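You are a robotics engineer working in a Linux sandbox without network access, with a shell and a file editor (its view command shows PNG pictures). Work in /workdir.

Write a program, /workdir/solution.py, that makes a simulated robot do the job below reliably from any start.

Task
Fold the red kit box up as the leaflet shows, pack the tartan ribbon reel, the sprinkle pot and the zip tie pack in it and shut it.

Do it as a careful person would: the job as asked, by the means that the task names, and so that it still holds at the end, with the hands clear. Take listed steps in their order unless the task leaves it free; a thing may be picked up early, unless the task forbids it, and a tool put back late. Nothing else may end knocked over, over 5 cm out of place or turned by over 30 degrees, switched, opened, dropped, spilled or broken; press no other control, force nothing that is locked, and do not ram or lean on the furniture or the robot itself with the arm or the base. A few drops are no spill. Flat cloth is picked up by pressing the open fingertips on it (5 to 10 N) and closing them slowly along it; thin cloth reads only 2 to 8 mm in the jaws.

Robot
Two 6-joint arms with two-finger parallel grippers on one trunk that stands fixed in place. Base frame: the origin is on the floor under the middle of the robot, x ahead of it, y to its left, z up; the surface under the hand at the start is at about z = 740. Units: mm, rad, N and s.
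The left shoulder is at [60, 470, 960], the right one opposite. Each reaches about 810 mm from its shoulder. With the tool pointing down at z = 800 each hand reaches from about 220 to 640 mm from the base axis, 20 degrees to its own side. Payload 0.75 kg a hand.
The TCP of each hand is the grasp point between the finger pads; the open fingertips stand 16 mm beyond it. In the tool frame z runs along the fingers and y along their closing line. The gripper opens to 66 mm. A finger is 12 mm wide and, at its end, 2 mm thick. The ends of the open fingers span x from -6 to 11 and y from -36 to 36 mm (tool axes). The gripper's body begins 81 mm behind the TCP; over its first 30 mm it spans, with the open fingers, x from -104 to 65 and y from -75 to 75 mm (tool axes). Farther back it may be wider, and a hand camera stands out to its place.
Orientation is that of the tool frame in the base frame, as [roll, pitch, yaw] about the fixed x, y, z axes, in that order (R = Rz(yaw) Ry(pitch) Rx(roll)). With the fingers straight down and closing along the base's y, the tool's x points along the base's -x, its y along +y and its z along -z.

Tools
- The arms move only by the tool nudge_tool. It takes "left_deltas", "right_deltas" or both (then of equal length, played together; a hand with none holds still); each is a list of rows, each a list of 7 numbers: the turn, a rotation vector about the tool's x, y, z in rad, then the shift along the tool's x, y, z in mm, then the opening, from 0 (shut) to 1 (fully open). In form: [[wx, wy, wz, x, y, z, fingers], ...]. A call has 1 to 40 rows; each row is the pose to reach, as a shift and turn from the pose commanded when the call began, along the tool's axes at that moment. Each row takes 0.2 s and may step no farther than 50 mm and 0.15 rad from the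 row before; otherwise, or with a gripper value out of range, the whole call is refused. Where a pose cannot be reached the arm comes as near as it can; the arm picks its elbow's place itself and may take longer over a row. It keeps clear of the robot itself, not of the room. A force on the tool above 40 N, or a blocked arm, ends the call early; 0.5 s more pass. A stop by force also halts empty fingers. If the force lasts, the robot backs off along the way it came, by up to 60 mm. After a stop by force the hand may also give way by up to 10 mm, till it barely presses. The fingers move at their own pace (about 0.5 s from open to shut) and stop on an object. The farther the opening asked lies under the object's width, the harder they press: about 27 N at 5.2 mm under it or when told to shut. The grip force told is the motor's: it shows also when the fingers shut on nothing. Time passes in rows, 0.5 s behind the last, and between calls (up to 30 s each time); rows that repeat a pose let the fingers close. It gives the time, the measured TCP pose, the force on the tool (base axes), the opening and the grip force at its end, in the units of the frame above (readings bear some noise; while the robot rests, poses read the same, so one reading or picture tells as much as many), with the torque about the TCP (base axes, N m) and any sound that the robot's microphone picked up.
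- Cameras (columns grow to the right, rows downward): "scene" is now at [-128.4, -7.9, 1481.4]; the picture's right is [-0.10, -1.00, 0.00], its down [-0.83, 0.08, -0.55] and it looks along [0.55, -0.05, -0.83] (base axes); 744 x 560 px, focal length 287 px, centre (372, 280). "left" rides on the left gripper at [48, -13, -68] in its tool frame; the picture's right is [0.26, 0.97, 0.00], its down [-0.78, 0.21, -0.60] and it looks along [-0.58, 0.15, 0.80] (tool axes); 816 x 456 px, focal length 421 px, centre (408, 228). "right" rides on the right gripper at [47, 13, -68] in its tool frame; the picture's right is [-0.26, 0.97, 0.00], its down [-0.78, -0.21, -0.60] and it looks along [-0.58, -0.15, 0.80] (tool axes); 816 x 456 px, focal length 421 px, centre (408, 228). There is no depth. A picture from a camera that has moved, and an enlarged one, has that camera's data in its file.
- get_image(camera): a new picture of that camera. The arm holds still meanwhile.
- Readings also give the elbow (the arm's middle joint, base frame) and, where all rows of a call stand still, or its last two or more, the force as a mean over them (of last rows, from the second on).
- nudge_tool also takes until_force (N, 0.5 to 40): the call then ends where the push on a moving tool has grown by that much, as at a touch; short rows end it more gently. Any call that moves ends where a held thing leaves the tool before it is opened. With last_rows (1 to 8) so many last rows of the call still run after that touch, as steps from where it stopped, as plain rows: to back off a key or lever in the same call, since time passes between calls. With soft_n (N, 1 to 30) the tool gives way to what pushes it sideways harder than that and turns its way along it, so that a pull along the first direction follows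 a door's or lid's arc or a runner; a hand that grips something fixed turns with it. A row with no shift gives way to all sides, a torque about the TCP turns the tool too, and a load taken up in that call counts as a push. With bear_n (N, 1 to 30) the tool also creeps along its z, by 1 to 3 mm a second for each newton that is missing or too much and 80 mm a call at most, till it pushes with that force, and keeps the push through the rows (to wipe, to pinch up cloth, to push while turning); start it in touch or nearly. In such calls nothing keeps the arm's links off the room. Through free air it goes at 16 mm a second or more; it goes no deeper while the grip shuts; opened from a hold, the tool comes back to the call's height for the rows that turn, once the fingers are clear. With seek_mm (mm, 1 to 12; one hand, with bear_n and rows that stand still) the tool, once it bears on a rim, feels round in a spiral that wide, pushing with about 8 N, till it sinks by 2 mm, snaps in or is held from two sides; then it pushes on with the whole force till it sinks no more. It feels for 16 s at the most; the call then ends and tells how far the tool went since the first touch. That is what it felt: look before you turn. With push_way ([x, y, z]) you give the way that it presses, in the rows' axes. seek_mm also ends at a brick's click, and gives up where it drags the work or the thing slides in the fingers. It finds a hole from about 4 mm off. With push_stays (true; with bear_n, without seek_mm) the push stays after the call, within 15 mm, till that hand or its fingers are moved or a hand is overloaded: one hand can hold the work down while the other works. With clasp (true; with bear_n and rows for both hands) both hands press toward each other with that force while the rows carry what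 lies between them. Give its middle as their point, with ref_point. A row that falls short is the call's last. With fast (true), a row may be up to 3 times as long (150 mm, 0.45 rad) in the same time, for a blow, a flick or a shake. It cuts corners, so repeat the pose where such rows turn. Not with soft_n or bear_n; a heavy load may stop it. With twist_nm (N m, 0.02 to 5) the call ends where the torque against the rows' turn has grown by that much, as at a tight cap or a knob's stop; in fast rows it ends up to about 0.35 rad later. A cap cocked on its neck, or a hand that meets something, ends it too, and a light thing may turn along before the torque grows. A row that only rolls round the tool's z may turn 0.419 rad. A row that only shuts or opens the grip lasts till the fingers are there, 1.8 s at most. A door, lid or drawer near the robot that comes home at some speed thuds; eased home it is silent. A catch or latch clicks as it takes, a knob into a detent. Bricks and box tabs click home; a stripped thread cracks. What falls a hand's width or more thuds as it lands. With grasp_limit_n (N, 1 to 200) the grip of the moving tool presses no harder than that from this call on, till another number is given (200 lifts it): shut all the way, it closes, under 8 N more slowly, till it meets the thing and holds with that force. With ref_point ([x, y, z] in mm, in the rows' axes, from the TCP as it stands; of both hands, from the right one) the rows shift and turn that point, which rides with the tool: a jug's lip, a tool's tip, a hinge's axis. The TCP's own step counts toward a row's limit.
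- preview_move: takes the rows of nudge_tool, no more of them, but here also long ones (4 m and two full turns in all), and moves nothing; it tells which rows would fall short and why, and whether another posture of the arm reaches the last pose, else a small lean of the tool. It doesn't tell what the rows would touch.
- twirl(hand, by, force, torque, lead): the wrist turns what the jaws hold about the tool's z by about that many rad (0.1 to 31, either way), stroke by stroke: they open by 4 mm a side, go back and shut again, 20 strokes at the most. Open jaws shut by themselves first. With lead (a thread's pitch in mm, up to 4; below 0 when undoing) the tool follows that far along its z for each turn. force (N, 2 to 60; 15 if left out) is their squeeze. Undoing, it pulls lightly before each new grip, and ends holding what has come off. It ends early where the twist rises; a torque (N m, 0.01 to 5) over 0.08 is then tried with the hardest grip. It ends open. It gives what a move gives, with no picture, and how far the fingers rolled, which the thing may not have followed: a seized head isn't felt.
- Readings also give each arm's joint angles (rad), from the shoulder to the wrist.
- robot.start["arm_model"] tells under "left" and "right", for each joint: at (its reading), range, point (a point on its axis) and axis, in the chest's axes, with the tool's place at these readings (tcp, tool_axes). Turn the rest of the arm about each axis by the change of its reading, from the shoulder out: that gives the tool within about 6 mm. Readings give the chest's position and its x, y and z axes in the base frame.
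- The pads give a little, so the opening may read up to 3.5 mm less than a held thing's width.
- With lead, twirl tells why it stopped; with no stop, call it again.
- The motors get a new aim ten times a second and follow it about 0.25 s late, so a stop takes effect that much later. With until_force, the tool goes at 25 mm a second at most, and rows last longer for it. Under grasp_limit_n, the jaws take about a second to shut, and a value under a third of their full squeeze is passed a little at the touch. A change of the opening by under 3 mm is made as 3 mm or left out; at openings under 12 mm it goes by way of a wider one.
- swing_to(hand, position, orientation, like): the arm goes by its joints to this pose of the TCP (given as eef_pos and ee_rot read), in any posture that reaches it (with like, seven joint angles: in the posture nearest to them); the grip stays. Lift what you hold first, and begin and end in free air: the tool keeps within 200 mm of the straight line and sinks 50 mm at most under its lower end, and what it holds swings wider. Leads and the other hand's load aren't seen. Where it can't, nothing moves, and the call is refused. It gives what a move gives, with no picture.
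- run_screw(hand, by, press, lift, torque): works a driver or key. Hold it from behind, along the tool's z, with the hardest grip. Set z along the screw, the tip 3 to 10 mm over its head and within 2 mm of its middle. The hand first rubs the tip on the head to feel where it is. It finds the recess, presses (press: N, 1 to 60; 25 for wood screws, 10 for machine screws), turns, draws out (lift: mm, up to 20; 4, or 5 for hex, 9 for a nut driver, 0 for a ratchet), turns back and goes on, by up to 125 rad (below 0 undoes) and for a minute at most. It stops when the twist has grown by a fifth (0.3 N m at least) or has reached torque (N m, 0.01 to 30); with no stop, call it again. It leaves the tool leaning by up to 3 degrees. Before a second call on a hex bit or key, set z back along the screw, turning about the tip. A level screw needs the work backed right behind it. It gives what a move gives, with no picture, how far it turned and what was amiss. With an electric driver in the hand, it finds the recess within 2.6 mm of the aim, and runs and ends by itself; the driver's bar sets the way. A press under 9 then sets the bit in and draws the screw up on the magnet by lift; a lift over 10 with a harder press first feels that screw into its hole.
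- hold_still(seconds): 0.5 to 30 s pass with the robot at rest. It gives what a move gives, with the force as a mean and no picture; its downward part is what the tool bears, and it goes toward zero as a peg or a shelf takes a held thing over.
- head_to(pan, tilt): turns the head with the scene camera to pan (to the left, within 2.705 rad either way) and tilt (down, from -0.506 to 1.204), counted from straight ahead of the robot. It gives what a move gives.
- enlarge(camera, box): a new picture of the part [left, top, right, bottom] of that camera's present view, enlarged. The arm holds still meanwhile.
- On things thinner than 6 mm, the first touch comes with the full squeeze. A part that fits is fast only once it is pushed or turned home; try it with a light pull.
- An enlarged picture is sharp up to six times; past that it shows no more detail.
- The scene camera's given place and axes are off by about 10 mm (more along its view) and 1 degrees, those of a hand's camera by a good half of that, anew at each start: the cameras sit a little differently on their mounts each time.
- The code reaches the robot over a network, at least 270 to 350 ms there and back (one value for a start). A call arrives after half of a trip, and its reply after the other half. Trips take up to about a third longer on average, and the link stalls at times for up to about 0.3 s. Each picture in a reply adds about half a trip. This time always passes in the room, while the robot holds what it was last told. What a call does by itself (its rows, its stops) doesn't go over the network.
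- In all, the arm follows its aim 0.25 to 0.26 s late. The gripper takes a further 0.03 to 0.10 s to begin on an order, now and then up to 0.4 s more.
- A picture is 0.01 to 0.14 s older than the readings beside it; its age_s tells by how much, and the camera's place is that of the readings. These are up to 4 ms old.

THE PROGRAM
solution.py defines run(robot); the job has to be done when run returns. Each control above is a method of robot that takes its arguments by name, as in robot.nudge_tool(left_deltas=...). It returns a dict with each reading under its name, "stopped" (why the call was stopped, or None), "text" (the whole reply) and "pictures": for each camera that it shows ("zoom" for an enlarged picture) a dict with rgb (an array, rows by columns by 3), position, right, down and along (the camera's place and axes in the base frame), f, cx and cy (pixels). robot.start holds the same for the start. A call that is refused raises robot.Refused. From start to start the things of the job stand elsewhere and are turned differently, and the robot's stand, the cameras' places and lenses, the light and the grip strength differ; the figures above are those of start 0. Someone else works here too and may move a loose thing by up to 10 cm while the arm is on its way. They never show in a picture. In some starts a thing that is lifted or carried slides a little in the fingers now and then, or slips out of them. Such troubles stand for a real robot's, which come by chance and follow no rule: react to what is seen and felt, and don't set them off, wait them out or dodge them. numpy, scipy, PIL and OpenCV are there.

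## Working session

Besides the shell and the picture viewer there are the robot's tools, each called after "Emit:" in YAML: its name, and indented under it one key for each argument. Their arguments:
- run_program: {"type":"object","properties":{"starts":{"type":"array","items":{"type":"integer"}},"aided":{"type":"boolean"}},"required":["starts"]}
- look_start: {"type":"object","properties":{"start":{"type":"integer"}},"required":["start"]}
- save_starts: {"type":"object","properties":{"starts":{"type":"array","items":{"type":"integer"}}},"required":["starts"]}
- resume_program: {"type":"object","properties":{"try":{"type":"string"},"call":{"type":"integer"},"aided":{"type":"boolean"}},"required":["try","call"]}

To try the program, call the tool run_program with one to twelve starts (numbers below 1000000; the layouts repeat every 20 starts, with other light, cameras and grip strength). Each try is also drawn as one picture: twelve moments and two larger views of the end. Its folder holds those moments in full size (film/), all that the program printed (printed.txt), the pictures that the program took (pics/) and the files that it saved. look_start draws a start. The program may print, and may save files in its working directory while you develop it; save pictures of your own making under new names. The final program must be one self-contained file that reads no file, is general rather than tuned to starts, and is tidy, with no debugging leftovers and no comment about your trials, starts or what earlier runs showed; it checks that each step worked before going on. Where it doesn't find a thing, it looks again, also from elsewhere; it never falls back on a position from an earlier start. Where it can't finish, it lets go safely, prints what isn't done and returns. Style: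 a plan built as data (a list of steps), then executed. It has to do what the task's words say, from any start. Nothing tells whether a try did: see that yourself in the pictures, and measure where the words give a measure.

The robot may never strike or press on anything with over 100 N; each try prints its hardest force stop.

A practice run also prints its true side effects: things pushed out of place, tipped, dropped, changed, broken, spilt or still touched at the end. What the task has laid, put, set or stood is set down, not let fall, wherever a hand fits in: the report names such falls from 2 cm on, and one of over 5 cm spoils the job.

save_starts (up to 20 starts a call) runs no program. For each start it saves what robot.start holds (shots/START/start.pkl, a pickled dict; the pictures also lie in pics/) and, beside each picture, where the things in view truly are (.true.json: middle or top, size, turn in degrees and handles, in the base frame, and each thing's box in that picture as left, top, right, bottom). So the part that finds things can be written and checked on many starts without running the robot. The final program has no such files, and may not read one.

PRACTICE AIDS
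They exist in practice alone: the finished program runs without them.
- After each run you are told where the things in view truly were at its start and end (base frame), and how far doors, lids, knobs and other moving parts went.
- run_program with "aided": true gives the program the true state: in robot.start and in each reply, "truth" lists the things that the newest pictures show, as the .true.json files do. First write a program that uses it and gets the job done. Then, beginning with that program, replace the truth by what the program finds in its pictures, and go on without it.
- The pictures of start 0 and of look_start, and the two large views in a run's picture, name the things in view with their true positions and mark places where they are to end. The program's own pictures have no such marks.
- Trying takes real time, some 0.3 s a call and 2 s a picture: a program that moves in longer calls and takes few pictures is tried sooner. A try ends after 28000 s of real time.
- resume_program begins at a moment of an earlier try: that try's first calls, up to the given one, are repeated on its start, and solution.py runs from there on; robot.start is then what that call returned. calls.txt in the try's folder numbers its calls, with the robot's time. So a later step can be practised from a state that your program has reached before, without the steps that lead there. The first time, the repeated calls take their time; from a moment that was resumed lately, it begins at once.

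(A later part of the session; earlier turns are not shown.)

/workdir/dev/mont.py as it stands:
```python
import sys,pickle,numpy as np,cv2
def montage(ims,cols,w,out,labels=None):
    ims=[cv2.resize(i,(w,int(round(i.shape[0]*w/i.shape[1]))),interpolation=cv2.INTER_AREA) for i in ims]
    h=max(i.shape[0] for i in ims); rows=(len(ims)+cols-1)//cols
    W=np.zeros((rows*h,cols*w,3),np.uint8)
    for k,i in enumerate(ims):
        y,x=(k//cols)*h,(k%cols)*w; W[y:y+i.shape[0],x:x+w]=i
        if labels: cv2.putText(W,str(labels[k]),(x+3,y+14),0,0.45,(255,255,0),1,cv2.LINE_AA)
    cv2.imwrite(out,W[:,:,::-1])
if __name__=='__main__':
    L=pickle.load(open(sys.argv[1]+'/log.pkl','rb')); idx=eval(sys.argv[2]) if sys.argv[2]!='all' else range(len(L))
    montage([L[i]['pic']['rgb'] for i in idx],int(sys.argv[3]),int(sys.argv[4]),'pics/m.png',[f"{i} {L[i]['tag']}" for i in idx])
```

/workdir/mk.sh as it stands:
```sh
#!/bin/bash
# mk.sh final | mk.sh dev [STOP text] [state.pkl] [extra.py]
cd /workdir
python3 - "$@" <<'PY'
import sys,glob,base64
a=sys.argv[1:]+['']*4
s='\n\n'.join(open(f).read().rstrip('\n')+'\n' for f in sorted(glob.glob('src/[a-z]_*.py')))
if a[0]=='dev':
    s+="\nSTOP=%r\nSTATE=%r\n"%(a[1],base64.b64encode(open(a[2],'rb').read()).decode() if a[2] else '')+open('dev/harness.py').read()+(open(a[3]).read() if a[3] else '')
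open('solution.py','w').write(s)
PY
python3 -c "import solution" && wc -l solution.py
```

```bash
cd /workdir && cat dev/harness.py dev/dry2.py dev/sub.py dev/ld.py; ls runs | tail -5; ls shots | head -30
```

```text
# ---- dev harness
import pickle as _pk, base64 as _b64, time as _time, traceback as _tb
np.set_printoptions(suppress=True,linewidth=200,precision=1)
_L=open('log.txt','w'); _SH=[]; _N=[0]; _TR={'A':dict(FLAT),'B':None,'raw':None}
def LOG(*a): print(*a,file=_L,flush=True)
def _tname(n): return n[12:].replace('lid flap','flap').replace('lid wing','wing')
def _ab(n): return ''.join(w[0] for w in n.split())
def _short(t): return '('+','.join(_short(v) for v in t)+')' if isinstance(t,(tuple,list,np.ndarray)) else str(t) if isinstance(t,str) or t is None else '%g'%round(float(t),1)
def _xyh(B): return '%.0f %.0f %.1f'%(B[0,3],B[1,3],heading(B)%360)
def _truth(truth,B):
    A=_TR['A']; T={_tname(t['name']):t for t in truth if t['name'].startswith('red kit box')}
    for n,t in T.items():
        if 'now' in t: A[n]=t['now']
    ns=[n for n in T if n in FLAT and 'wing' not in n and 'ear' not in n]
    P=np.array([apply(place(n,A),PANELS[n].hinge) for n in ns]+[[0,0,1.5]]*('' in T)); Q=np.array([T[n]['pivot'] for n in ns]+([T['']['centre']] if '' in T else []))
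    if len(P)>1 and B is not None: _TR['B']=on_table(*least_squares(lambda x:(apply(on_table(*x),P)-Q)[:,:2].ravel(),[*B[:2,3],heading(B)]).x)
    _TR['raw']=truth
_call=Job.call
def _c(self,name,**kw):
    try: r=_call(self,name,**kw)
    except Stuck as e: LOG('   REFUSED',e); _N[0]+=1; raise
    _N[0]+=1
    if r.get('truth'): _truth(r['truth'],self.box)
    if 'pictures' in r and r['pictures']:
        p=list(r['pictures'].values())[0]
        _SH.append(dict(n=_N[0],cam=kw.get('camera'),zoom=name=='enlarge',png=cv2.imencode('.png',p['rgb'])[1].tobytes(),pic={k:v for k,v in p.items() if k!='rgb'},truth=r.get('truth'),box=self.box,angles=dict(self.angles),mount=self.scene_mount,
            reply={k:v for k,v in self.reply.items() if k not in('pictures','text','truth')},arms={h:dict(a.__dict__) for h,a in self.arms.items()}))
    elif 't' in r:
        extra=[l for l in r['text'].split('\n') if not l.startswith(('t:','left_','right_','chest','head','stops so')) and 'joints allow' not in l]
        if extra: LOG('   #',_N[0],extra)
    return r
Job.call=_c
_look=Job.look
def _lk(self,guesses={},*a,**k):
    t=_time.process_time()
    try: seen=_look(self,guesses,*a,**k)
    except Stuck as e: LOG('  look',_N[0],'FAILED',e); _SH[-1]['guesses']=guesses; raise
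    _SH[-1]['guesses']=guesses; B=_TR['B']; A=_TR['A']
    s=' '.join('%s%s%.0f'%(_ab(n),'=' if n in seen else '?',self.angles[n])+('/%.0f'%A[n] if B is not None else '') for n in HINGES if n in guesses or B is not None and abs(A[n]-self.angles[n])>5)
    LOG('  look',_N[0],_xyh(self.box),'' if B is None else 'err %.1f %.1f %.1f'%(*(self.box-B)[:2,3],(heading(self.box)-heading(B)+180)%360-180),s)
    return seen
Job.look=_lk
_arr=arrange
def arrange(job,*a,**k):
    t=_time.process_time(); r=_arr(job,*a,**k)
    LOG('  plan',_N[0],*['%s %.1f %s'%(c.hand[0],c.cost,_short(c.tag)) for c in r],'cpu %.1f'%(_time.process_time()-t)); return r
_slide=slide
def slide(job,goal): LOG('  slide',_N[0],_xyh(job.box),'->',_xyh(goal)); return _slide(job,goal)
def _plain(v):
    if isinstance(v,Block): return ('Block',*v)
    if isinstance(v,dict): return {k:_plain(x) for k,x in v.items()}
    return v
def _fancy(v):
    if isinstance(v,tuple) and len(v)==4 and isinstance(v[0],str): return Block(*v[1:])
    if isinstance(v,dict): return {k:_fancy(x) for k,x in v.items()}
    return v
def _mark(job,text):
    st={k:_plain(v) for k,v in job.__dict__.items() if k not in('robot','reply','scene','arms')}
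    st.update(arms={h:dict(a.__dict__) for h,a in job.arms.items()},scene={k:v for k,v in job.scene.__dict__.items() if k in('f','centre','camera','size')},N=_N[0],text=text,TA=dict(_TR['A']),order=_ORDER[0],reply={k:v for k,v in job.reply.items() if k not in('pictures','truth')})
    _pk.dump(st,open('state_%d.pkl'%_N[0],'wb'))
_ORDER=[None]
def _restore(robot):
    st=_pk.loads(_b64.b64decode(STATE)); job=Job.__new__(Job); _N[0]=st.pop('N'); text=st.pop('text'); _TR['A']=st.pop('TA'); _ORDER[0]=st.pop('order'); arms=st.pop('arms'); sc=st.pop('scene')
    job.__dict__.update({k:_fancy(v) for k,v in st.items()}); job.robot=robot; job.arms={}
    if 't' in robot.start: job.reply=robot.start
    for h,d in arms.items(): job.arms[h]=Arm.__new__(Arm); job.arms[h].__dict__.update(d)
    job.scene=View.__new__(View); job.scene.__dict__.update(sc); return job,text
_att=attempt
class _Enough(Exception): pass
def attempt(job,step):
    if STOP and STOP in step.text: _mark(job,step.text); LOG('STOP',_N[0]); raise _Enough()
    LOG(step.text.upper(),'try',job.attempt,'call',_N[0],'t %.0f'%job.reply['t']); _mark(job,step.text)
    return _att(job,step)
_print=print
def print(*a,**k):
    if 'file' not in k: _print('  !!',_N[0],*a,file=_L,flush=True)
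    _print(*a,**k)
def run(robot):
    job=None
    try:
        if STATE: job,text=_restore(robot)
        else: job,text=Job(robot),None
        undone=execute(job,PREPARATION)
        if not undone:
            if _ORDER[0] is None: _ORDER[0]=job.box
            B,job.box=job.box,_ORDER[0]; steps=make_plan(job); job.box=B; names=[s.text for s in steps]
            if 'EXTRA' in globals(): EXTRA(job)
            undone=execute(job,steps[names.index(text) if text in names else 0:])
        if undone: print('NOT DONE',undone[0].text); back_off(job)
    except _Enough: pass
    except Exception: print(_tb.format_exc()[-900:])
    finally:
        LOG('END',_N[0],'t %.0f cpu %.0f'%(job.reply['t'],_time.process_time())); _pk.dump(_SH,open('shots.pkl','wb'))
import sys
exec(open('/workdir/dev/ld.py').read()); exec(open('src/z_run.py').read())
class Fake:
    class Refused(Exception): pass
    def __init__(s,start): s.start=start; s.cmd={h:read_pose(start,h) for h in SIGN}; s.t=0; s.calls=0; s.rows=0
    def reply(s):
        r={'t':s.t,'text':'','stopped':None}; s.calls+=1
        for h,T in s.cmd.items():
            q=ik(h,T); r.update({h+'_eef_pos':T[:3,3],h+'_ee_rot':Rotation.from_matrix(T[:3,:3]).as_euler('xyz'),h+'_joint angles':np.insert(q,2,0),h+'_grasp_force':2,h+'_opening':GAP[0]})
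        return r
    def nudge_tool(s,**k):
        for h in SIGN:
            if h+'_deltas' in k:
                R=np.array(k[h+'_deltas']); s.cmd[h]=s.cmd[h]@twist(R[-1,:6]); n=len(R)
        s.t+=n*.2+1; return s.reply()
    def hold_still(s,seconds): s.t+=seconds; return s.reply()
    def swing_to(s,hand,position,orientation,like): s.cmd[hand]=pose(Rotation.from_euler('xyz',orientation).as_matrix(),position); return s.reply()
GAP=[20]
CUR=[None]
EXP={'side':91,'ear':85,'wing':90}
def look(self,guesses={}):
    t=CUR[0]; A=self.angles; self.robot.looks=getattr(self.robot,'looks',0)+1
    if guesses:
        n=list(guesses)[0]
        if 'raise the front' in t: A.update(zip(ROLL,(30,9,1)))
        elif 'roll the' in t or 'click' in t: self.clicks+=2*('click' in t)
        elif 'lift the lid' in t: A['lid']=5
        elif 'raise the back' in t: A.update(zip(BACK,(31,20,0)))
        elif n=='flap': A[n]=54
        elif 'shut' in t: pass
        else: A[n]=EXP[n.split()[-1]]
    return set(NAMES)
Job.look=look
def back_off(job): raise KeyError
def settle(*a,**k): pass
def shortfall(*a): return np.zeros(3)
xyh=lambda B:'%.0f,%.0f,%.0f'%(B[0,3],B[1,3],heading(B)%360)
OUT=[]
_arr=arrange
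def arrange(job,*a,**k):
    t=time.process_time(); r=_arr(job,*a,**k); OUT.append('%s%.0f'%(r[0].hand[0],sum(c.cost for c in r))+('[%.0fs]'%(time.process_time()-t) if time.process_time()-t>5 else '')); return r
_sl=slide
def slide(job,goal): OUT.append('->'+xyh(goal)); _sl(job,goal)
_att=attempt
def attempt(job,step):
    CUR[0]=step.text; OUT.append(' '+ab(step.text.replace('fold the ','').replace('the ',''))+':')
    if job.attempt>0: raise KeyError
    return _att(job,step)
def truth_items(job,start_no):
    T=json.load(open(glob.glob(f'shots/{start_no}/**/*scene*.true.json',recursive=True)[0])); T=T if isinstance(T,list) else T.get('things',T)
    return {t['name']:t for t in T}
def setup(s):
    st=pickle.load(open(f'shots/{s}/start.pkl','rb')); robot=Fake(st); job=Job(robot); d=truth_items(job,s); b=d['red kit box']
    job.box=on_table(*b['centre'][:2],b['yaw']); job.calibrated=True; job.overview=lambda:job.scene; v=job.scene
    f=v.refine(inv(job.box)@v.camera,FLAT,LOOSE,0,(14,8,4,3,2)); job.scene.camera=job.box@f.camera; job.truth=d; survey(job)
    for h in SIGN: job.swing(h,PARKED[h])
    return job,robot,b
if __name__=='__main__':
  for s in map(int,sys.argv[1:]):
    job,robot,b=setup(s)
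    OUT.clear(); t=time.process_time()
    try: u=execute(job,make_plan(job))
    except KeyError: u='FAIL'
    print(s,xyh(on_table(*b['centre'][:2],b['yaw'])),''.join(OUT),'| t %.0f calls %d looks %d cpu %.0f'%(robot.t,robot.calls,robot.looks,time.process_time()-t),u or '',flush=True)
def sub(f,a,b,n=1):
    f='/workdir/'+f; s=open(f).read(); assert a in s,(f,a); open(f,'w').write(s.replace(a,b) if n==0 else s.replace(a,b,n))
def cut(f,a,b,new):
    f='/workdir/'+f; s=open(f).read(); i=s.index(a); j=s.index(b,i) if b else len(s); open(f,'w').write(s[:i]+new+s[j:])
import os,glob,pickle,time,sys,json
os.chdir('/workdir')
for _f in sorted(glob.glob('src/[a-y]_*.py')): exec(compile(open(_f).read(),_f,'exec'))
np.set_printoptions(suppress=True,linewidth=200,precision=2)
sys.path.insert(0,'dev')
from mont import montage
def tname(n): return n[12:].replace('lid flap','flap').replace('lid wing','wing')
def ab(n): return ''.join(w[0] for w in n.split())
def truth_state(truth,A,B):
    A=dict(A); T={tname(t['name']):t for t in truth if t['name'].startswith('red kit box')}
    for n,t in T.items():
        if 'now' in t: A[n]=t['now']
    ns=[n for n in T if n in FLAT and 'wing' not in n and 'ear' not in n]
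    P=np.array([apply(place(n,A),PANELS[n].hinge) for n in ns]+[[0,0,1.5]]*('' in T)); Q=np.array([T[n]['pivot'] for n in ns]+([T['']['centre']] if '' in T else []))
    if len(P)>1: B=on_table(*least_squares(lambda x:(apply(on_table(*x),P)-Q)[:,:2].ravel(),[*B[:2,3],heading(B)]).x)
    return A,B,[n for n in T if n in FLAT]
def draw(v,camera,A,reach=3):
    im=np.uint8(v.rgb).copy(); im[v.hidden>0,2]+=60; e=v.edges(camera,A); _,good,shown=v.profiles(e,reach)
    for p,g,s in zip(e.pixel,good.any(1),shown): cv2.circle(im,(int(p[0]),int(p[1])),1,(0,255,0) if g else (255,255,0) if s else (0,128,255),-1)
    return im
061_start14
062_start14
063_start14
064_start14
064_start19
0
1
10
11
12
13
14
15
16
17
18
19
2
3
4
5
6
7
8
9
```

```bash
cd /workdir && ./mk.sh dev && cat dev/lay.py && python3 dev/lay.py 2>&1 | tail -22
```

```text
1938 solution.py
import json,glob
for s in range(20):
    f=glob.glob(f'shots/{s}/**/*scene*.true.json',recursive=True)[0]; T=json.load(open(f)); T=T if isinstance(T,list) else T.get('things',T)
    d={t['name']:t for t in T}
    def g(k):
        t=[v for n,v in d.items() if n==k or (k=='leaf' and 'leaf' in n)]
        return '%4d %4d %3d'%(*(t[0].get('centre') or t[0].get('top'))[:2],t[0]['yaw']%360) if t else '      -      '
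    print('%2d'%s,'box',g('red kit box'),'| tray',g('trims tray'),'| leaf',g('leaf'),'|',[ (n[:6],[int(v) for v in t['centre'][:2]]) for n,t in d.items() if not n.startswith('red kit') and n not in('trims tray','zip tie pack','sprinkle pot','tartan ribbon reel') and 'leaf' not in n and 'centre' in t and 'goal' not in n])
 0 box  321  -69 160 | tray  515  258  91 | leaf       -       | [('towel', [430, 433])]
 1 box  410 -230 165 | tray  416  136 272 | leaf       -       | [('towel', [480, 333])]
 2 box  318 -115 197 | tray  460  251  93 | leaf       -       | [('towel', [430, 433])]
 3 box  358 -177 163 | tray  402  147 269 | leaf       -       | []
 4 box  290 -155 166 | tray  417  180  96 | leaf  622 -226 277 | [('towel', [430, 383])]
 5 box  429 -118 186 | tray  417  196 277 | leaf       -       | [('towel', [530, 384])]
 6 box  360 -143 159 | tray  414  167 264 | leaf       -       | [('towel', [430, 383])]
 7 box  400 -136 180 | tray  383  240 276 | leaf       -       | [('towel', [480, 433])]
 8 box  327 -245 183 | tray  419   92 100 | leaf       -       | [('towel', [430, 283])]
 9 box  407 -102 212 | tray  415  201 263 | leaf       -       | [('towel', [530, 383])]
10 box  380 -127 177 | tray  394  258 268 | leaf       -       | [('towel', [480, 433])]
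11 box  304 -124 161 | tray  381  188 264 | leaf       -       | [('towel', [430, 383])]
12 box  331 -275 170 | tray  463   92 268 | leaf       -       | []
13 box  331  -87 160 | tray  393  222 271 | leaf       -       | []
14 box  374  -83 180 | tray  399  225 268 | leaf       -       | [('towel', [480, 433])]
15 box  375 -118 195 | tray  390  196 265 | leaf       -       | [('towel', [430, 383])]
16 box  358  -45 155 | tray  486  281  82 | leaf       -       | [('towel', [480, 483])]
17 box  292 -130 151 | tray  424  185  89 | leaf       -       | [('towel', [430, 383])]
18 box  416  -93 151 | tray  391  297 278 | leaf       -       | [('towel', [480, 483])]
19 box  439 -287 179 | tray  465   77 273 | leaf  707 -277 270 | []
```

Emit:
run_program:
  starts: [14,5]
  aided: true

```text
start 14: the program ran to its end; ended at 729 s after 240 calls; force stops 0; side effects: none; picture: runs/065_start14/film.png
truly, at the start (base frame, mm): red kit box middle [374.0, -83.0, 741.0], turned -180.0 degrees; tartan ribbon reel middle [309.0, 228.0, 756.0], turned -92.0 degrees; red kit box inside top [374.0, -85.0, 743.0], turned -180.0 degrees; sprinkle pot middle [394.0, 225.0, 757.0], turned -92.0 degrees; zip tie pack middle [479.0, 222.0, 754.0], turned -92.0 degrees; towel middle [480.0, 433.0, 761.0], its own corners [[614.0, 447.0, 742.0], [541.0, 495.0, 741.0], [345.0, 369.0, 763.0], [471.0, 448.0, 783.0]], 21% lying open; trims tray middle [399.0, 225.0, 746.0], turned -92.0 degrees; red kit box front wall middle [373.0, 44.0, 741.0], turned to -0.0 degrees (shut 90.0, open 0.0); red kit box right side middle [252.0, -84.0, 741.0], turned to 0.0 degrees (shut 90.0, open 0.0); red kit box wall top middle [373.0, 73.0, 741.0], turned to -0.0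 degrees (shut 90.0, open 0.0); red kit box right front ear middle [251.0, 44.0, 741.0], turned to -0.0 degrees (shut 90.0, open 0.0); red kit box left side middle [496.0, -83.0, 741.0], turned to 0.0 degrees (shut 90.0, open 0.0); red kit box inner wall middle [373.0, 101.0, 741.0], turned to 0.0 degrees (shut 90.0, open 0.0); red kit box back wall middle [375.0, -211.0, 741.0], turned to -0.0 degrees (shut 90.0, open 0.0); red kit box left front ear middle [495.0, 45.0, 741.0], turned to -0.0 degrees (shut 90.0, open 0.0); red kit box right back ear middle [253.0, -211.0, 741.0], turned to 0.0 degrees (shut 90.0, open 0.0)
truly, at the end (base frame, mm): red kit box middle [417.0, -109.0, 742.0], turned -177.0 degrees; tartan ribbon reel middle [309.0, 228.0, 756.0], turned -92.0 degrees; red kit box inside top [417.0, -111.0, 743.0], turned -177.0 degrees; sprinkle pot middle [394.0, 225.0, 757.0], turned -92.0 degrees; zip tie pack middle [479.0, 222.0, 754.0], turned -92.0 degrees; towel middle [480.0, 433.0, 761.0], its own corners [[614.0, 447.0, 742.0], [541.0, 495.0, 741.0], [345.0, 369.0, 763.0], [471.0, 448.0, 783.0]], 21% lying open; red kit box lid flap middle [435.0, -476.0, 742.0], turned to 0.0 degrees (shut 90.0, open 0.0); red kit box right lid wing middle [317.0, -367.0, 742.0], turned to 0.0 degrees (shut 90.0, open 0.0); red t-shirt middle [524.0, -703.0, 772.0], its own corners (two of the hem, then the upper outer ends) [[520.0, -624.0, 741.0], [528.0, -696.0, 741.0], [426.0, -752.0, 741.0], [601.0, -648.0, 741.0]], the middle of its top edge [501.0, -787.0, 745.0], 21% lying open; red kit box lid middle [429.0, -358.0, 741.0], turned to 0.0 degrees (shut 90.0, open 0.0); trims tray middle [399.0, 225.0, 746.0], turned -92.0 degrees; red kit box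 left lid wing middle [542.0, -356.0, 742.0], turned to 0.0 degrees (shut 90.0, open 0.0); red kit box right back ear middle [301.0, -242.0, 742.0], turned to 0.0 degrees (shut 90.0, open 0.0); red kit box back wall middle [423.0, -237.0, 741.0], turned to -0.0 degrees (shut 90.0, open 0.0)
truly, parts that move: red kit box front wall turns from 90 (shut) to 0 (open) degrees: -0 at the start, -0 to 0.1 on the way, 0.1 at the end; red kit box right side turns from 90 (shut) to 0 (open) degrees: 0 at the start, 0 to 0.1 on the way, 0.1 at the end; red kit box wall top turns from 90 (shut) to 0 (open) degrees: -0 at the start, -0.1 to -0 on the way, -0 at the end; red kit box right front ear turns from 90 (shut) to 0 (open) degrees: -0 at the start, -0 to 0.1 on the way, 0 at the end; red kit box left side turns from 90 (shut) to 0 (open) degrees: 0 at the start, 0 to 157.1 on the way, 90.7 at the end; red kit box inner wall turns from 90 (shut) to 0 (open) degrees: 0 at the start, 0 to 0.1 on the way, 0 at the end; red kit box back wall turns from 90 (shut) to 0 (open) degrees: -0 at the start, -0 to -0 on the way, -0 at the end; red kit box left front ear turns from 90 (shut) to 0 (open) degrees: -0 at the start, -64.8 to 0.1 on the way, -31 at the end
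NOT DONE fold the right side

start 5: the program ran to its end; ended at 717 s after 251 calls; force stops 0; side effects: none; picture: runs/065_start5/film.png
truly, at the start (base frame, mm): red kit box middle [429.0, -118.0, 741.0], turned -174.0 degrees; tartan ribbon reel middle [328.0, 184.0, 756.0], turned -83.0 degrees; red kit box inside top [429.0, -119.0, 743.0], turned -174.0 degrees; sprinkle pot middle [412.0, 195.0, 757.0], turned -83.0 degrees; zip tie pack middle [497.0, 206.0, 754.0], turned -83.0 degrees; trims tray middle [417.0, 196.0, 746.0], turned -83.0 degrees; red kit box inner wall middle [409.0, 66.0, 741.0], turned to 0.0 degrees (shut 90.0, open 0.0); red kit box right side middle [307.0, -131.0, 741.0], turned to 0.0 degrees (shut 90.0, open 0.0); red kit box right front ear middle [294.0, -4.0, 741.0], turned to -0.0 degrees (shut 90.0, open 0.0); red kit box wall top middle [412.0, 37.0, 741.0], turned to -0.0 degrees (shut 90.0, open 0.0); towel middle [530.0, 384.0, 761.0], its own corners [[664.0, 398.0, 742.0], [591.0, 445.0, 741.0], [395.0, 319.0, 763.0], [520.0, 398.0, 783.0]], 21% lying open; red kit box front wall middle [415.0, 9.0, 741.0], turned to -0.0 degrees (shut 90.0, open 0.0); red kit box right back ear middle [321.0, -257.0, 741.0], turned to 0.0 degrees (shut 90.0, open 0.0); red kit box left front ear middle [536.0, 22.0, 741.0], turned to -0.0 degrees (shut 90.0, open 0.0); red kit box back wall middle [442.0, -244.0, 741.0], turned to -0.0 degrees (shut 90.0, open 0.0); red kit box left side middle [550.0, -105.0, 741.0], turned to 0.0 degrees (shut 90.0, open 0.0)
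truly, at the end (base frame, mm): red kit box middle [446.0, -113.0, 742.0], turned -179.0 degrees; tartan ribbon reel middle [328.0, 184.0, 756.0], turned -83.0 degrees; red kit box inside top [446.0, -114.0, 743.0], turned -179.0 degrees; sprinkle pot middle [412.0, 195.0, 757.0], turned -83.0 degrees; zip tie pack middle [497.0, 206.0, 754.0], turned -83.0 degrees; red kit box lid flap middle [451.0, -479.0, 742.0], turned to 0.0 degrees (shut 90.0, open 0.0); red kit box right lid wing middle [337.0, -367.0, 742.0], turned to 0.0 degrees (shut 90.0, open 0.0); red kit box lid middle [449.0, -362.0, 741.0], turned to 0.0 degrees (shut 90.0, open 0.0); towel middle [530.0, 384.0, 761.0], its own corners [[664.0, 398.0, 742.0], [591.0, 445.0, 741.0], [395.0, 319.0, 763.0], [520.0, 398.0, 783.0]], 21% lying open; red t-shirt middle [575.0, -753.0, 772.0], its own corners (two of the hem, then the upper outer ends) [[570.0, -674.0, 741.0], [578.0, -746.0, 741.0], [476.0, -802.0, 741.0], [652.0, -698.0, 741.0]], the middle of its top edge [552.0, -837.0, 745.0], 21% lying open; red kit box left lid wing middle [562.0, -364.0, 742.0], turned to 0.1 degrees (shut 90.0, open 0.0); red kit box right back ear middle [326.0, -241.0, 743.0], turned to -0.1 degrees (shut 90.0, open 0.0); trims tray middle [417.0, 196.0, 746.0], turned -83.0 degrees; red kit box back wall middle [448.0, -240.0, 741.0], turned to -0.0 degrees (shut 90.0, open 0.0)
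truly, parts that move: red kit box inner wall turns from 90 (shut) to 0 (open) degrees: 0 at the start, 0 to 0 on the way, -0 at the end; red kit box right side turns from 90 (shut) to 0 (open) degrees: 0 at the start, 0 to 2.8 on the way, 2.8 at the end; red kit box right front ear turns from 90 (shut) to 0 (open) degrees: -0 at the start, -0 to 0.1 on the way, 0.1 at the end; red kit box wall top turns from 90 (shut) to 0 (open) degrees: -0 at the start, -0 to 0.2 on the way, 0.2 at the end; red kit box front wall turns from 90 (shut) to 0 (open) degrees: -0 at the start, -0 to 1 on the way, 0 at the end; red kit box right back ear turns from 90 (shut) to 0 (open) degrees: 0 at the start, -0.1 to 0 on the way, -0.1 at the end; red kit box left front ear turns from 90 (shut) to 0 (open) degrees: -0 at the start, -0 to 1 on the way, 1 at the end; red kit box back wall turns from 90 (shut) to 0 (open) degrees: -0 at the start, -0.1 to 0.2 on the way, -0 at the end
NOT DONE fold the right side
```

```bash
cd /workdir && cat runs/065_start14/log.txt; echo; cat runs/065_start5/log.txt
```

```text
FIND THE BLANK try 0 call 0 t 0
  look 57 373 -82 180.1 err -0.9 0.9 -0.2 
  look 59 373 -82 180.1 err -0.9 0.9 -0.2 
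FOLD THE LEFT SIDE try 0 call 59 t 120
  plan 59 r 2.2 (40,85,0,1) l 1.6 (45,40) cpu 0.2
  look 61 373 -82 180.1 err -0.6 1.2 -0.2 
  look 64 373 -83 180.1 err -0.9 0.9 -0.2 
  look 77 362 -86 180.5 err -0.5 0.9 -0.2 ls=92/92 lfe=-32/-31 lbe=-32/-31
FOLD THE RIGHT SIDE try 0 call 77 t 188
  slide 77 362 -86 180.5 -> 400 -114 180.0
  look 82 365 -86 180.3 err -0.6 1.3 -0.2 
  look 86 394 -108 179.4 err -1.0 1.0 -0.1 
  look 88 401 -114 179.8 err -0.9 1.2 -0.1 
  plan 89 r 0.8 (-40,5,0,-1) l 4.0 (-45,-80) cpu 4.7
  look 91 401 -114 179.7 err -0.9 1.1 -0.2 
  look 94 401 -114 179.6 err -1.4 1.2 -0.2 
  look 114 419 -111 181.7 err -1.5 0.9 -0.2 rs=0/0 rfe=-1/0 rbe=-0/0
FOLD THE RIGHT SIDE try 1 call 114 t 309
  plan 114 r 0.8 (-40,5,0,-1) l 3.9 (-45,-80) cpu 0.6
  look 118 417 -113 181.9 err -1.1 0.9 -0.2 
  look 137 436 -109 183.4 err -1.4 1.2 -0.1 rs=0/0 rfe=-1/0 rbe=-0/0
FOLD THE RIGHT SIDE try 2 call 137 t 388
  slide 137 436 -109 183.4 -> 400 -126 180.0
  look 142 434 -111 183.6 err -1.1 0.7 -0.1 
  look 146 408 -124 180.9 err -1.2 0.8 -0.2 
  look 148 402 -126 180.3 err -1.0 0.6 -0.1 
  plan 149 r 0.8 (-40,5,0,-1) l 3.8 (-45,-80) cpu 5.7
  look 151 402 -126 180.3 err -1.2 0.7 -0.1 
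  look 154 402 -126 180.3 err -1.3 1.1 -0.1 
  look 174 420 -123 181.7 err -1.3 1.3 -0.1 rs=0/0 rfe=-1/0 rbe=-0/0
FOLD THE RIGHT SIDE try 3 call 174 t 509
  plan 174 r 0.8 (-40,5,0,-1) l 3.7 (-45,-80) cpu 0.5
  look 178 418 -125 181.9 err -1.4 1.0 -0.2 
  look 197 436 -121 183.7 err -1.4 1.3 -0.1 rs=0/0 rfe=-1/0 rbe=-0/0
FOLD THE RIGHT SIDE try 4 call 197 t 588
  slide 197 436 -121 183.7 -> 400 -114 180.0
  look 202 434 -123 184.0 err -0.9 0.7 -0.2 
  look 206 408 -116 181.4 err -1.2 0.8 -0.1 
  look 208 401 -114 180.5 err -1.3 0.9 -0.2 
  plan 209 r 0.8 (-40,5,0,-1) l 4.0 (-45,-80) cpu 5.0
  look 211 401 -114 180.5 err -1.1 0.8 -0.1 
  look 214 400 -114 180.5 err -1.3 1.1 -0.1 
  look 234 417 -112 182.2 err -1.4 1.0 -0.1 rs=0/0 rfe=-1/0 rbe=-0/0
  !! 234 NOT DONE fold the right side
END 240 t 729 cpu 34

FIND THE BLANK try 0 call 0 t 0
  look 56 429 -122 185.2 err 0.2 -4.7 -0.9 
  look 58 429 -122 185.2 err 0.2 -4.7 -0.9 
FOLD THE RIGHT SIDE try 0 call 58 t 113
  slide 58 429 -122 185.2 -> 400 -126 180.0
  look 61 429 -122 185.2 err 0.4 -4.6 -0.9 
  look 65 406 -127 180.1 err 0.4 -4.2 -1.0 
  look 67 403 -126 179.4 err 0.4 -4.5 -0.8 
  plan 68 r 0.8 (-80,-35,0,-1) l 2.3 (-45,-80) cpu 1.8
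  look 70 403 -126 179.4 err 0.4 -4.1 -0.8 
  look 73 403 -126 179.4 err 0.3 -4.1 -0.8 
  look 96 428 -122 181.5 err 0.6 -4.5 -0.9 rs=-0/0 rfe=-1/0 rbe=-1/0
FOLD THE RIGHT SIDE try 1 call 96 t 228
  plan 96 r 0.8 (-80,-35,0,-1) l 3.0 (-45,-80) cpu 0.4
  look 99 425 -125 182.0 err 0.5 -4.6 -0.8 
  look 102 425 -125 182.0 err 0.4 -4.5 -0.8 
  look 121 447 -120 182.9 err 0.6 -4.8 -0.8 rs=0/0 rfe=-1/0 rbe=-1/-0
FOLD THE RIGHT SIDE try 2 call 121 t 312
  slide 121 447 -120 182.9 -> 400 -126 180.0
  look 126 445 -123 182.9 err 0.4 -5.0 -0.8 
  look 130 418 -127 177.4 err 0.6 -4.5 -0.9 
  look 132 414 -125 176.9 err 0.7 -4.6 -0.8 
  look 134 412 -124 176.7 err 0.7 -4.5 -0.8 
  plan 135 r 0.8 (-80,-35,0,1) l 2.9 (-45,-80) cpu 2.0
  look 137 412 -123 176.6 err 0.5 -4.3 -0.9 
  look 140 412 -123 176.7 err 0.5 -4.3 -0.9 
  look 162 439 -123 178.9 err 0.7 -5.0 -0.8 rs=1/1 rfe=-1/0 rbe=-1/-0
FOLD THE RIGHT SIDE try 3 call 162 t 437
  slide 162 439 -123 178.9 -> 400 -126 180.0
  look 166 437 -124 179.2 err 0.5 -4.8 -0.8 
  look 170 418 -124 175.9 err 0.6 -4.5 -0.8 
  look 172 417 -123 175.8 err 0.8 -4.8 -0.8 
  look 174 417 -123 175.8 err 0.7 -4.8 -0.8 
  plan 175 r 0.8 (-80,-35,0,1) l 3.2 (-45,-80) cpu 2.0
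  look 177 417 -122 175.7 err 0.8 -4.4 -0.8 
  look 180 417 -122 175.7 err 0.7 -4.4 -0.8 
  look 202 FAILED the box is not to be seen
  look 207 450 -121 179.9 err 0.5 -4.9 -0.9 rs=1/2 rfe=-1/0 rbe=-0/-0
FOLD THE RIGHT SIDE try 4 call 207 t 567
  slide 207 450 -121 179.9 -> 400 -126 180.0
  look 211 449 -122 180.0 err 0.7 -4.9 -0.9 
  look 215 425 -125 175.7 err 0.7 -4.7 -0.9 
  look 217 420 -123 175.1 err 0.7 -4.9 -0.8 
  look 219 419 -123 175.0 err 0.8 -4.8 -0.9 
  plan 220 r 0.9 (-40,5,0,-1) l 2.0 (-45,-80) cpu 1.9
  look 222 419 -123 175.0 err 0.8 -4.7 -0.8 
  look 225 419 -123 175.0 err 0.7 -4.7 -0.8 
  look 245 447 -119 179.8 err 0.8 -5.0 -1.0 rs=2/3 rfe=-1/0 rbe=-1/-0
  !! 245 NOT DONE fold the right side
END 251 t 717 cpu 30
```

```bash
cd /workdir && cat dev/moves.py; sed -n 75,116p runs/065_start14/calls.txt | cut -c1-260
```

```text
def corner(R):
    """The x of the fingertip's lower corner."""
    return -2.84 if R[2,0]>0.02 else 7.06 if R[2,0]<-0.02 else 2.1
def scooper(u,lean,flip,tilt=4.5):
    """Key maker for the finger whose inner face pushes an edge that points along u."""
    R=frame(-u*tan(tilt)-np.cross(UP,u)*tan(lean)-UP,flip*u)
    return lambda p,push=(0,0,0),step=6,gap=62,rest=0:key(R,[p[0],p[1],max(p[2],-1)],[corner(R),flip*gap/2,15.6],gap,push,step,rest)
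def crack_keys(K,c,u,L,force,top):
    """Lifts a flat panel's edge by friction until its crease keeps a little of the bend."""
    def at(a,step):
        e=np.cos(np.radians(a))*u+np.sin(np.radians(a))*UP; n=np.sin(np.radians(-a))*u+np.cos(np.radians(a))*UP
        return K(c+L*e-2.3*n,-force*(1-a/120)*e+min(1,a/13)*230/L*n,step)
    p=c+L*u-2.5*UP; high=p+7*u+(L*np.sin(np.radians(top))+4)*UP
    keys=[K(high),K(p+7*u,-3*UP,5,rest=1),K(p,-force/2*u-3*UP,2),K(p,-force*u-2*UP,2),at(1.5,.5)]+[at(a,L/22) for a in np.linspace(6,top,4)]
    return keys,[keys[-1]._replace(push=keys[-1].push/4),K(high,step=8)]
def crack(g,h,make,force):
    for attempt in range(4):
        keys,back=make(force+2*attempt); reach(g,h,keys); stroke(g,h,keys[1:]); felt=g.r[h+'_grasp_force']; print('   felt',felt,miss(g,h).round(1),end=' '); stroke(g,h,back); truth(g,'cracked')
        if felt>0.8: return
    raise Stuck('the edge slips off the finger')
def behind(F,p,u,depth):
    """Fingertip place and push that hold a panel (pose F, edge point p, flat direction u) from its outer side."""
    e=F[:3,:3]@u; n=F[:3,2]; steep=e@u<0.1
    return apply(F,p)-depth*(e if steep else UP+0.1*u),n if steep else -u
def side_keys(name,y,lean,flip,later,force=18,now=0,top=147):
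    s=1 if name=='right' else -1; u=np.array([s,0,0.]); K=scooper(u,s*lean,flip)
    at=lambda a:behind(frames({**FLAT,name+' side':a})[name+' side'],[s*146.6,later,0],u,11)
    keys=[K([s*153.6,later,30]),K([s*153.6,later,-1],-2*UP,5,rest=1),K([s*146.6,later,-1],-8*u-UP,3)] if now<25 else[K(at(now)[0]+10*u+z*UP,gap=44) for z in(36,0)]
    for a,push in((20,9),(30,8),(45,7),(60,6),(75,6),(90,6),(105,7),(120,8),(135,8),(top,9)):
        p,n=at(a); keys+=[K(p,push*n,5,62-a/6)]*(a>now)
    return *crack_keys(K,np.array([s*96.4,y,1.5]),u,50.2,force,32),keys,[K(at(a)[0],step=10,gap=40) for a in(125,100,78)]+[K([s*116,later,66],step=10,gap=40)]
def fold_side(g,name,top=147):
    s=1 if name=='right' else -1; skip=[name+n for n in(' side',' front ear',' back ear')]; ys=(-80,-40,0,40,80)
    tags=[(h,(y,lean*SIGN[h],flip,np.clip(y+on*SIGN[h],-85,85))) for h,y,lean,flip,on in product(SIGN,ys,(0,4,8),(1,-1),(0,45))]
    work=[(h,sum(side_keys(name,*t),[]),(t[1]/3)**2+abs(t[3]-t[0])/60,t) for h,t in tags]
    w,hold=best_pair(ranked(g,work,skip,least=2,count=80),holds(g,SIGN,[(-s*x,y) for y in ys for x in(45,)],21),lambda w,h:((w[0]-h[0][1])/20)**2)
    press(g,hold); h=w[1]
    if g.A[name+' side']<3: crack(g,h,lambda force:side_keys(name,*w[3],force)[:2],18)
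    over,back=side_keys(name,*w[3],now=g.A[name+' side'],top=top)[2:]
    reach(g,h,over); stroke(g,h,over[1:]); settle(g,h,2,2); g.call('hold_still',seconds=12); truth(g,'  deep'); stroke(g,h,back); truth(g,name+' side'); let_go(g,hold[1])
def ear_keys(g,h,name,end,first,last,lean,flip,top=147):
    s=1 if name=='right' else -1; e=1 if end=='back' else -1; start=g.A[f'{name} {end} ear']
    way=lambda a:np.array([-s*np.sin(np.radians(a)),e*np.cos(np.radians(a)),0])
    home=unit(([s*96,e*98,0]-apply(inv(g.B),shoulder(h)))*[1,1,0])*tan(lean)
    def K(a,z=0,step=7,rest=0):
        yaw=np.interp(a,(10,120),(first,last)); off=np.radians(max(a,0)-yaw); slope=0.38 if flip*s*e*off>0 else 0.23
        n=way(max(a,0)+90); R=frame(home+n*max(0,0.14+slope*abs(np.sin(off))-home@n)-UP,-flip*way(yaw+90))
        return key(R,np.array([s*96.4,e*98.3,z+12])+42*way(a)-3*way(a+90),tip(58,flip),58,step=step,rest=rest)
    return [K(start-20,56),K(start-20,5)]+[K(a,np.interp(a,(50,top),(5,-3))) for a in np.linspace(start,top,10)]+[K(top,-4,rest=20),K(120,-6),K(95,-8),K(66,-8),K(66,56,12)]
def bearing(g,h,p):
    d=(inv(g.B)@[*shoulder(h),1])[:2]-p; return np.degrees(np.arctan2(d[1],d[0]))
def fold_ear(g,name,end):
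    skip=[name+' side',f'{name} {end} ear']; work=[]; e=1 if end=='back' else -1; s=1 if name=='right' else -1
    work=[(h,ear_keys(g,h,name,end,*t),abs(t[1]-75)/30+(t[2]/25)**2,t) for h in SIGN for t in product((0,20),(60,75,88),(0,20,35),(1,-1))]
    w,hold=best_pair(ranked(g,work,skip),holds(g,SIGN,[(0,-e*y) for y in(0,50)]+[(-s*30,-e*50)],7))
    press(g,hold); reach(g,w[1],w[2]); stroke(g,w[1],w[2][1:-4]); truth(g,'  deep'); stroke(g,w[1],w[2][-4:]); truth(g,f'{name} {end} ear'); let_go(g,hold[1])
ROLL=('front wall','wall top','inner wall')
def roll(*a): return frames({**FLAT,**dict(zip(ROLL,a))})['inner wall']
def front_keys(x,lean,flip):
    u=np.array([0,-1.,0]); K=scooper(u,lean,flip); end=210.5 if 35<abs(x)<71 else 207.5
    keys=[K([x,-end-9,40]),K([x,-end-9,-1],-3*UP,6,rest=1),K([x,-end,-1],-8*u-2*UP,2)]
    for a,depth,force,step in(((3,1,1),1,9,2),((10,5,4),2,9,4),((22,14,8),4,7,6),((40,24,10),8,5,7),((56,30,10),12,4,7),((68,36,10),14,4,7)):
        p,n=behind(roll(*a),[x,-end,0],u,depth+end-207.5); keys.append(K(p,force*n+1.5*UP,step))
    back=[K(behind(roll(*a),[x,-end,0],u,14)[0],step=12) for a in((45,26,6),(26,20,2),(12,14,0))]
    return keys,back+[K([x,-end-12,50],step=12)]
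def jaws(a,b,side,flip,push=(0,0,0),step=5,squeeze=0,rest=0):
    """Key with the two fingertips at a and b, the tool leaning to the side about the line between them."""
    a=np.array(a,float); b=np.array(b,float); y=unit(b-a); R=turn(y,side)@frame(-UP,y)
    R=turn(y,side)@frame(-UP+y*y[2],flip*y); return key(R,(a+b)/2,tip(0),max(0,np.linalg.norm(b-a)-squeeze),push,step,rest)
def on(a,r,x): return apply(roll(*a),[x,-159.5-r,0])
def tuck_keys(x,side,flip):
    keys=[]
    def K(b,lean,gap,push=(0,0,0),step=6): return jaws(b-gap*np.array([0,np.cos(np.radians(lean)),np.sin(np.radians(lean))]),b,side,flip,push,step)
    keys+=[K(np.array([x,-216,z]),22,.5,step=9) for z in(70,14)]
    for a,r,lean,gap,f in(((5,25,0),30,28,.5,1),((25,30,0),30,38,30,2),((45,38,0),32,45,54,2),((65,42,2),36,45,54,2),((83,46,4),38,45,54,2),((86,56,8),35,35,52,3),((84,64,16),32,22,54,4),((83,70,28),32,12,56,6)):
        keys.append(K(on(a,r,x),lean,gap,f*unit(roll(*a)[:3,2]-UP)))
    for y,z,dz,f in((-66,37,2,7),(-66,24,3,7),(-66,12,3,7),(-66,3,3,5),(-80,3,2,1),(-92,3,1,0)): keys.append(jaws([x,-105,z+dz],[x,y,z],side,flip,[0,0,-f],step=4))
    return keys+[keys[-1]._replace(gap=0,rest=5)],[keys[-1]._replace(gap=30,rest=2),keys[-1]._replace(gap=30,T=lifted(keys[-1].T,62),step=12)]
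def fold_front(g):
    skip=list(ROLL)+[n for n in FLAT if 'front ear' in n]; xs=(-20,0,20,53,80)
    work=[('left',sum(front_keys(*t),[]),(t[1]/4)**2+(t[0]/60)**2,t) for t in product(xs,(0,4,8),(1,-1))]
    w,hold=best_pair(ranked(g,work,skip),holds(g,['right'],[(x,y) for x in(0,20,45) for y in(30,65)],15),lambda w,h:((w[0]-h[0][0])/20)**2)
    press(g,hold); truth(g,'held'); K,back=front_keys(*w[3])
    for attempt in range(3):
        reach(g,'left',K)
        for a,b in((1,2),(2,3),(3,5),(5,9)): stroke(g,'left',K[a:b]); print('  ',b,miss(g,'left').round(1),g.r['left_grasp_force'],end='')
        stroke(g,'left',back); print(); truth(g,'front up')
        if g.A['front wall']+g.A['wall top']>20: break
    g.mark('up')
def tuck(g):
    K,out=tuck_keys(0,0,-1); reach(g,'left',K)
    for a,b in((1,10),(10,11),(11,12),(12,13),(13,14),(14,15),(15,16),(16,17)): stroke(g,'left',K[a:b]); print(b,miss(g,'left').round(1),g.r['left_opening'],g.r['left_grasp_force'],end=' '); truth(g,'')
    g.mark('pinched')
    stroke(g,'left',out); truth(g,'tucked'); let_go(g,'right'); print(miss(g,'left'),miss(g,'right'))
def drag(g,goal):
    D=inv(g.B)@goal; mid=[between(np.eye(4),D,t) for t in np.linspace(0,1,steps(np.eye(4),D,12,.04)+1)[1:]]; work={h:[] for h in SIGN}
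    for h,spots in(('left',[(x,-y) for x in(-60,0,60) for y in(70,130,180)]),('right',[(x,y) for x in(-60,0,60) for y in(70,130,230)])):
        for p in spots:
            if p[1]<-100 and g.A['front wall']>5 or p[1]>100 and g.A['back wall']>5: continue
            d=(inv(g.B)@[*shoulder(h),1])[:2]-p; home=np.degrees(np.arctan2(d[1],d[0]))
            for lean,swing,flip in product((6,20,35),(-45,0,45),(1,-1)):
                K=hold_keys(leaning(lean,home+swing,flip),p,0,11); K+=[K[-1]._replace(T=M@K[-1].T,step=30) for M in mid]
                work[h].append((h,K,(lean/30)**2-abs(p[1])/200,(p,lean,swing,flip)))
    pair=best_pair(ranked(g,work['left']),ranked(g,work['right'])); K={o[1]:o[2] for o in pair}
    for h in K: reach(g,h,K[h])
    together(g,{h:k[1:3] for h,k in K.items()}); together(g,{h:k[3:] for h,k in K.items()})
    together(g,{h:[k[-1]._replace(push=k[-1].push*f,rest=1) for f in(.5,0)]+[k[-1]._replace(T=lifted(k[-1].T,25),push=np.zeros(3),step=10)] for h,k in K.items()})
    g.B=goal; truth(g,'dragged')
75 185.2 s hold_still
76 187.9 s nudge_tool
77 188.2 s enlarge
78 194.8 s nudge_tool
79 200.5 s nudge_tool
80 209.4 s nudge_tool
81 210.6 s nudge_tool
82 210.9 s enlarge
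83 212.6 s nudge_tool
84 214.6 s nudge_tool
85 216.3 s nudge_tool
86 216.6 s enlarge
87 217.9 s nudge_tool
88 218.2 s enlarge
89 220.5 s nudge_tool
90 224.0 s nudge_tool
91 224.3 s enlarge
92 225.8 s nudge_tool
93 228.3 s nudge_tool
94 228.6 s enlarge
95 237.7 s nudge_tool
96 240.6 s nudge_tool
97 248.0 s nudge_tool
98 249.7 s nudge_tool
99 250.7 s nudge_tool
100 258.2 s nudge_tool
101 260.0 s nudge_tool
102 261.1 s nudge_tool
103 268.5 s nudge_tool
104 270.4 s nudge_tool
105 271.4 s nudge_tool
106 278.9 s nudge_tool
107 280.7 s nudge_tool
108 282.8 s nudge_tool
109 291.3 s nudge_tool
110 292.6 s nudge_tool
111 293.8 s nudge_tool
112 306.6 s hold_still
113 309.3 s nudge_tool
114 309.6 s enlarge
115 313.2 s nudge_tool
116 314.6 s nudge_tool
```

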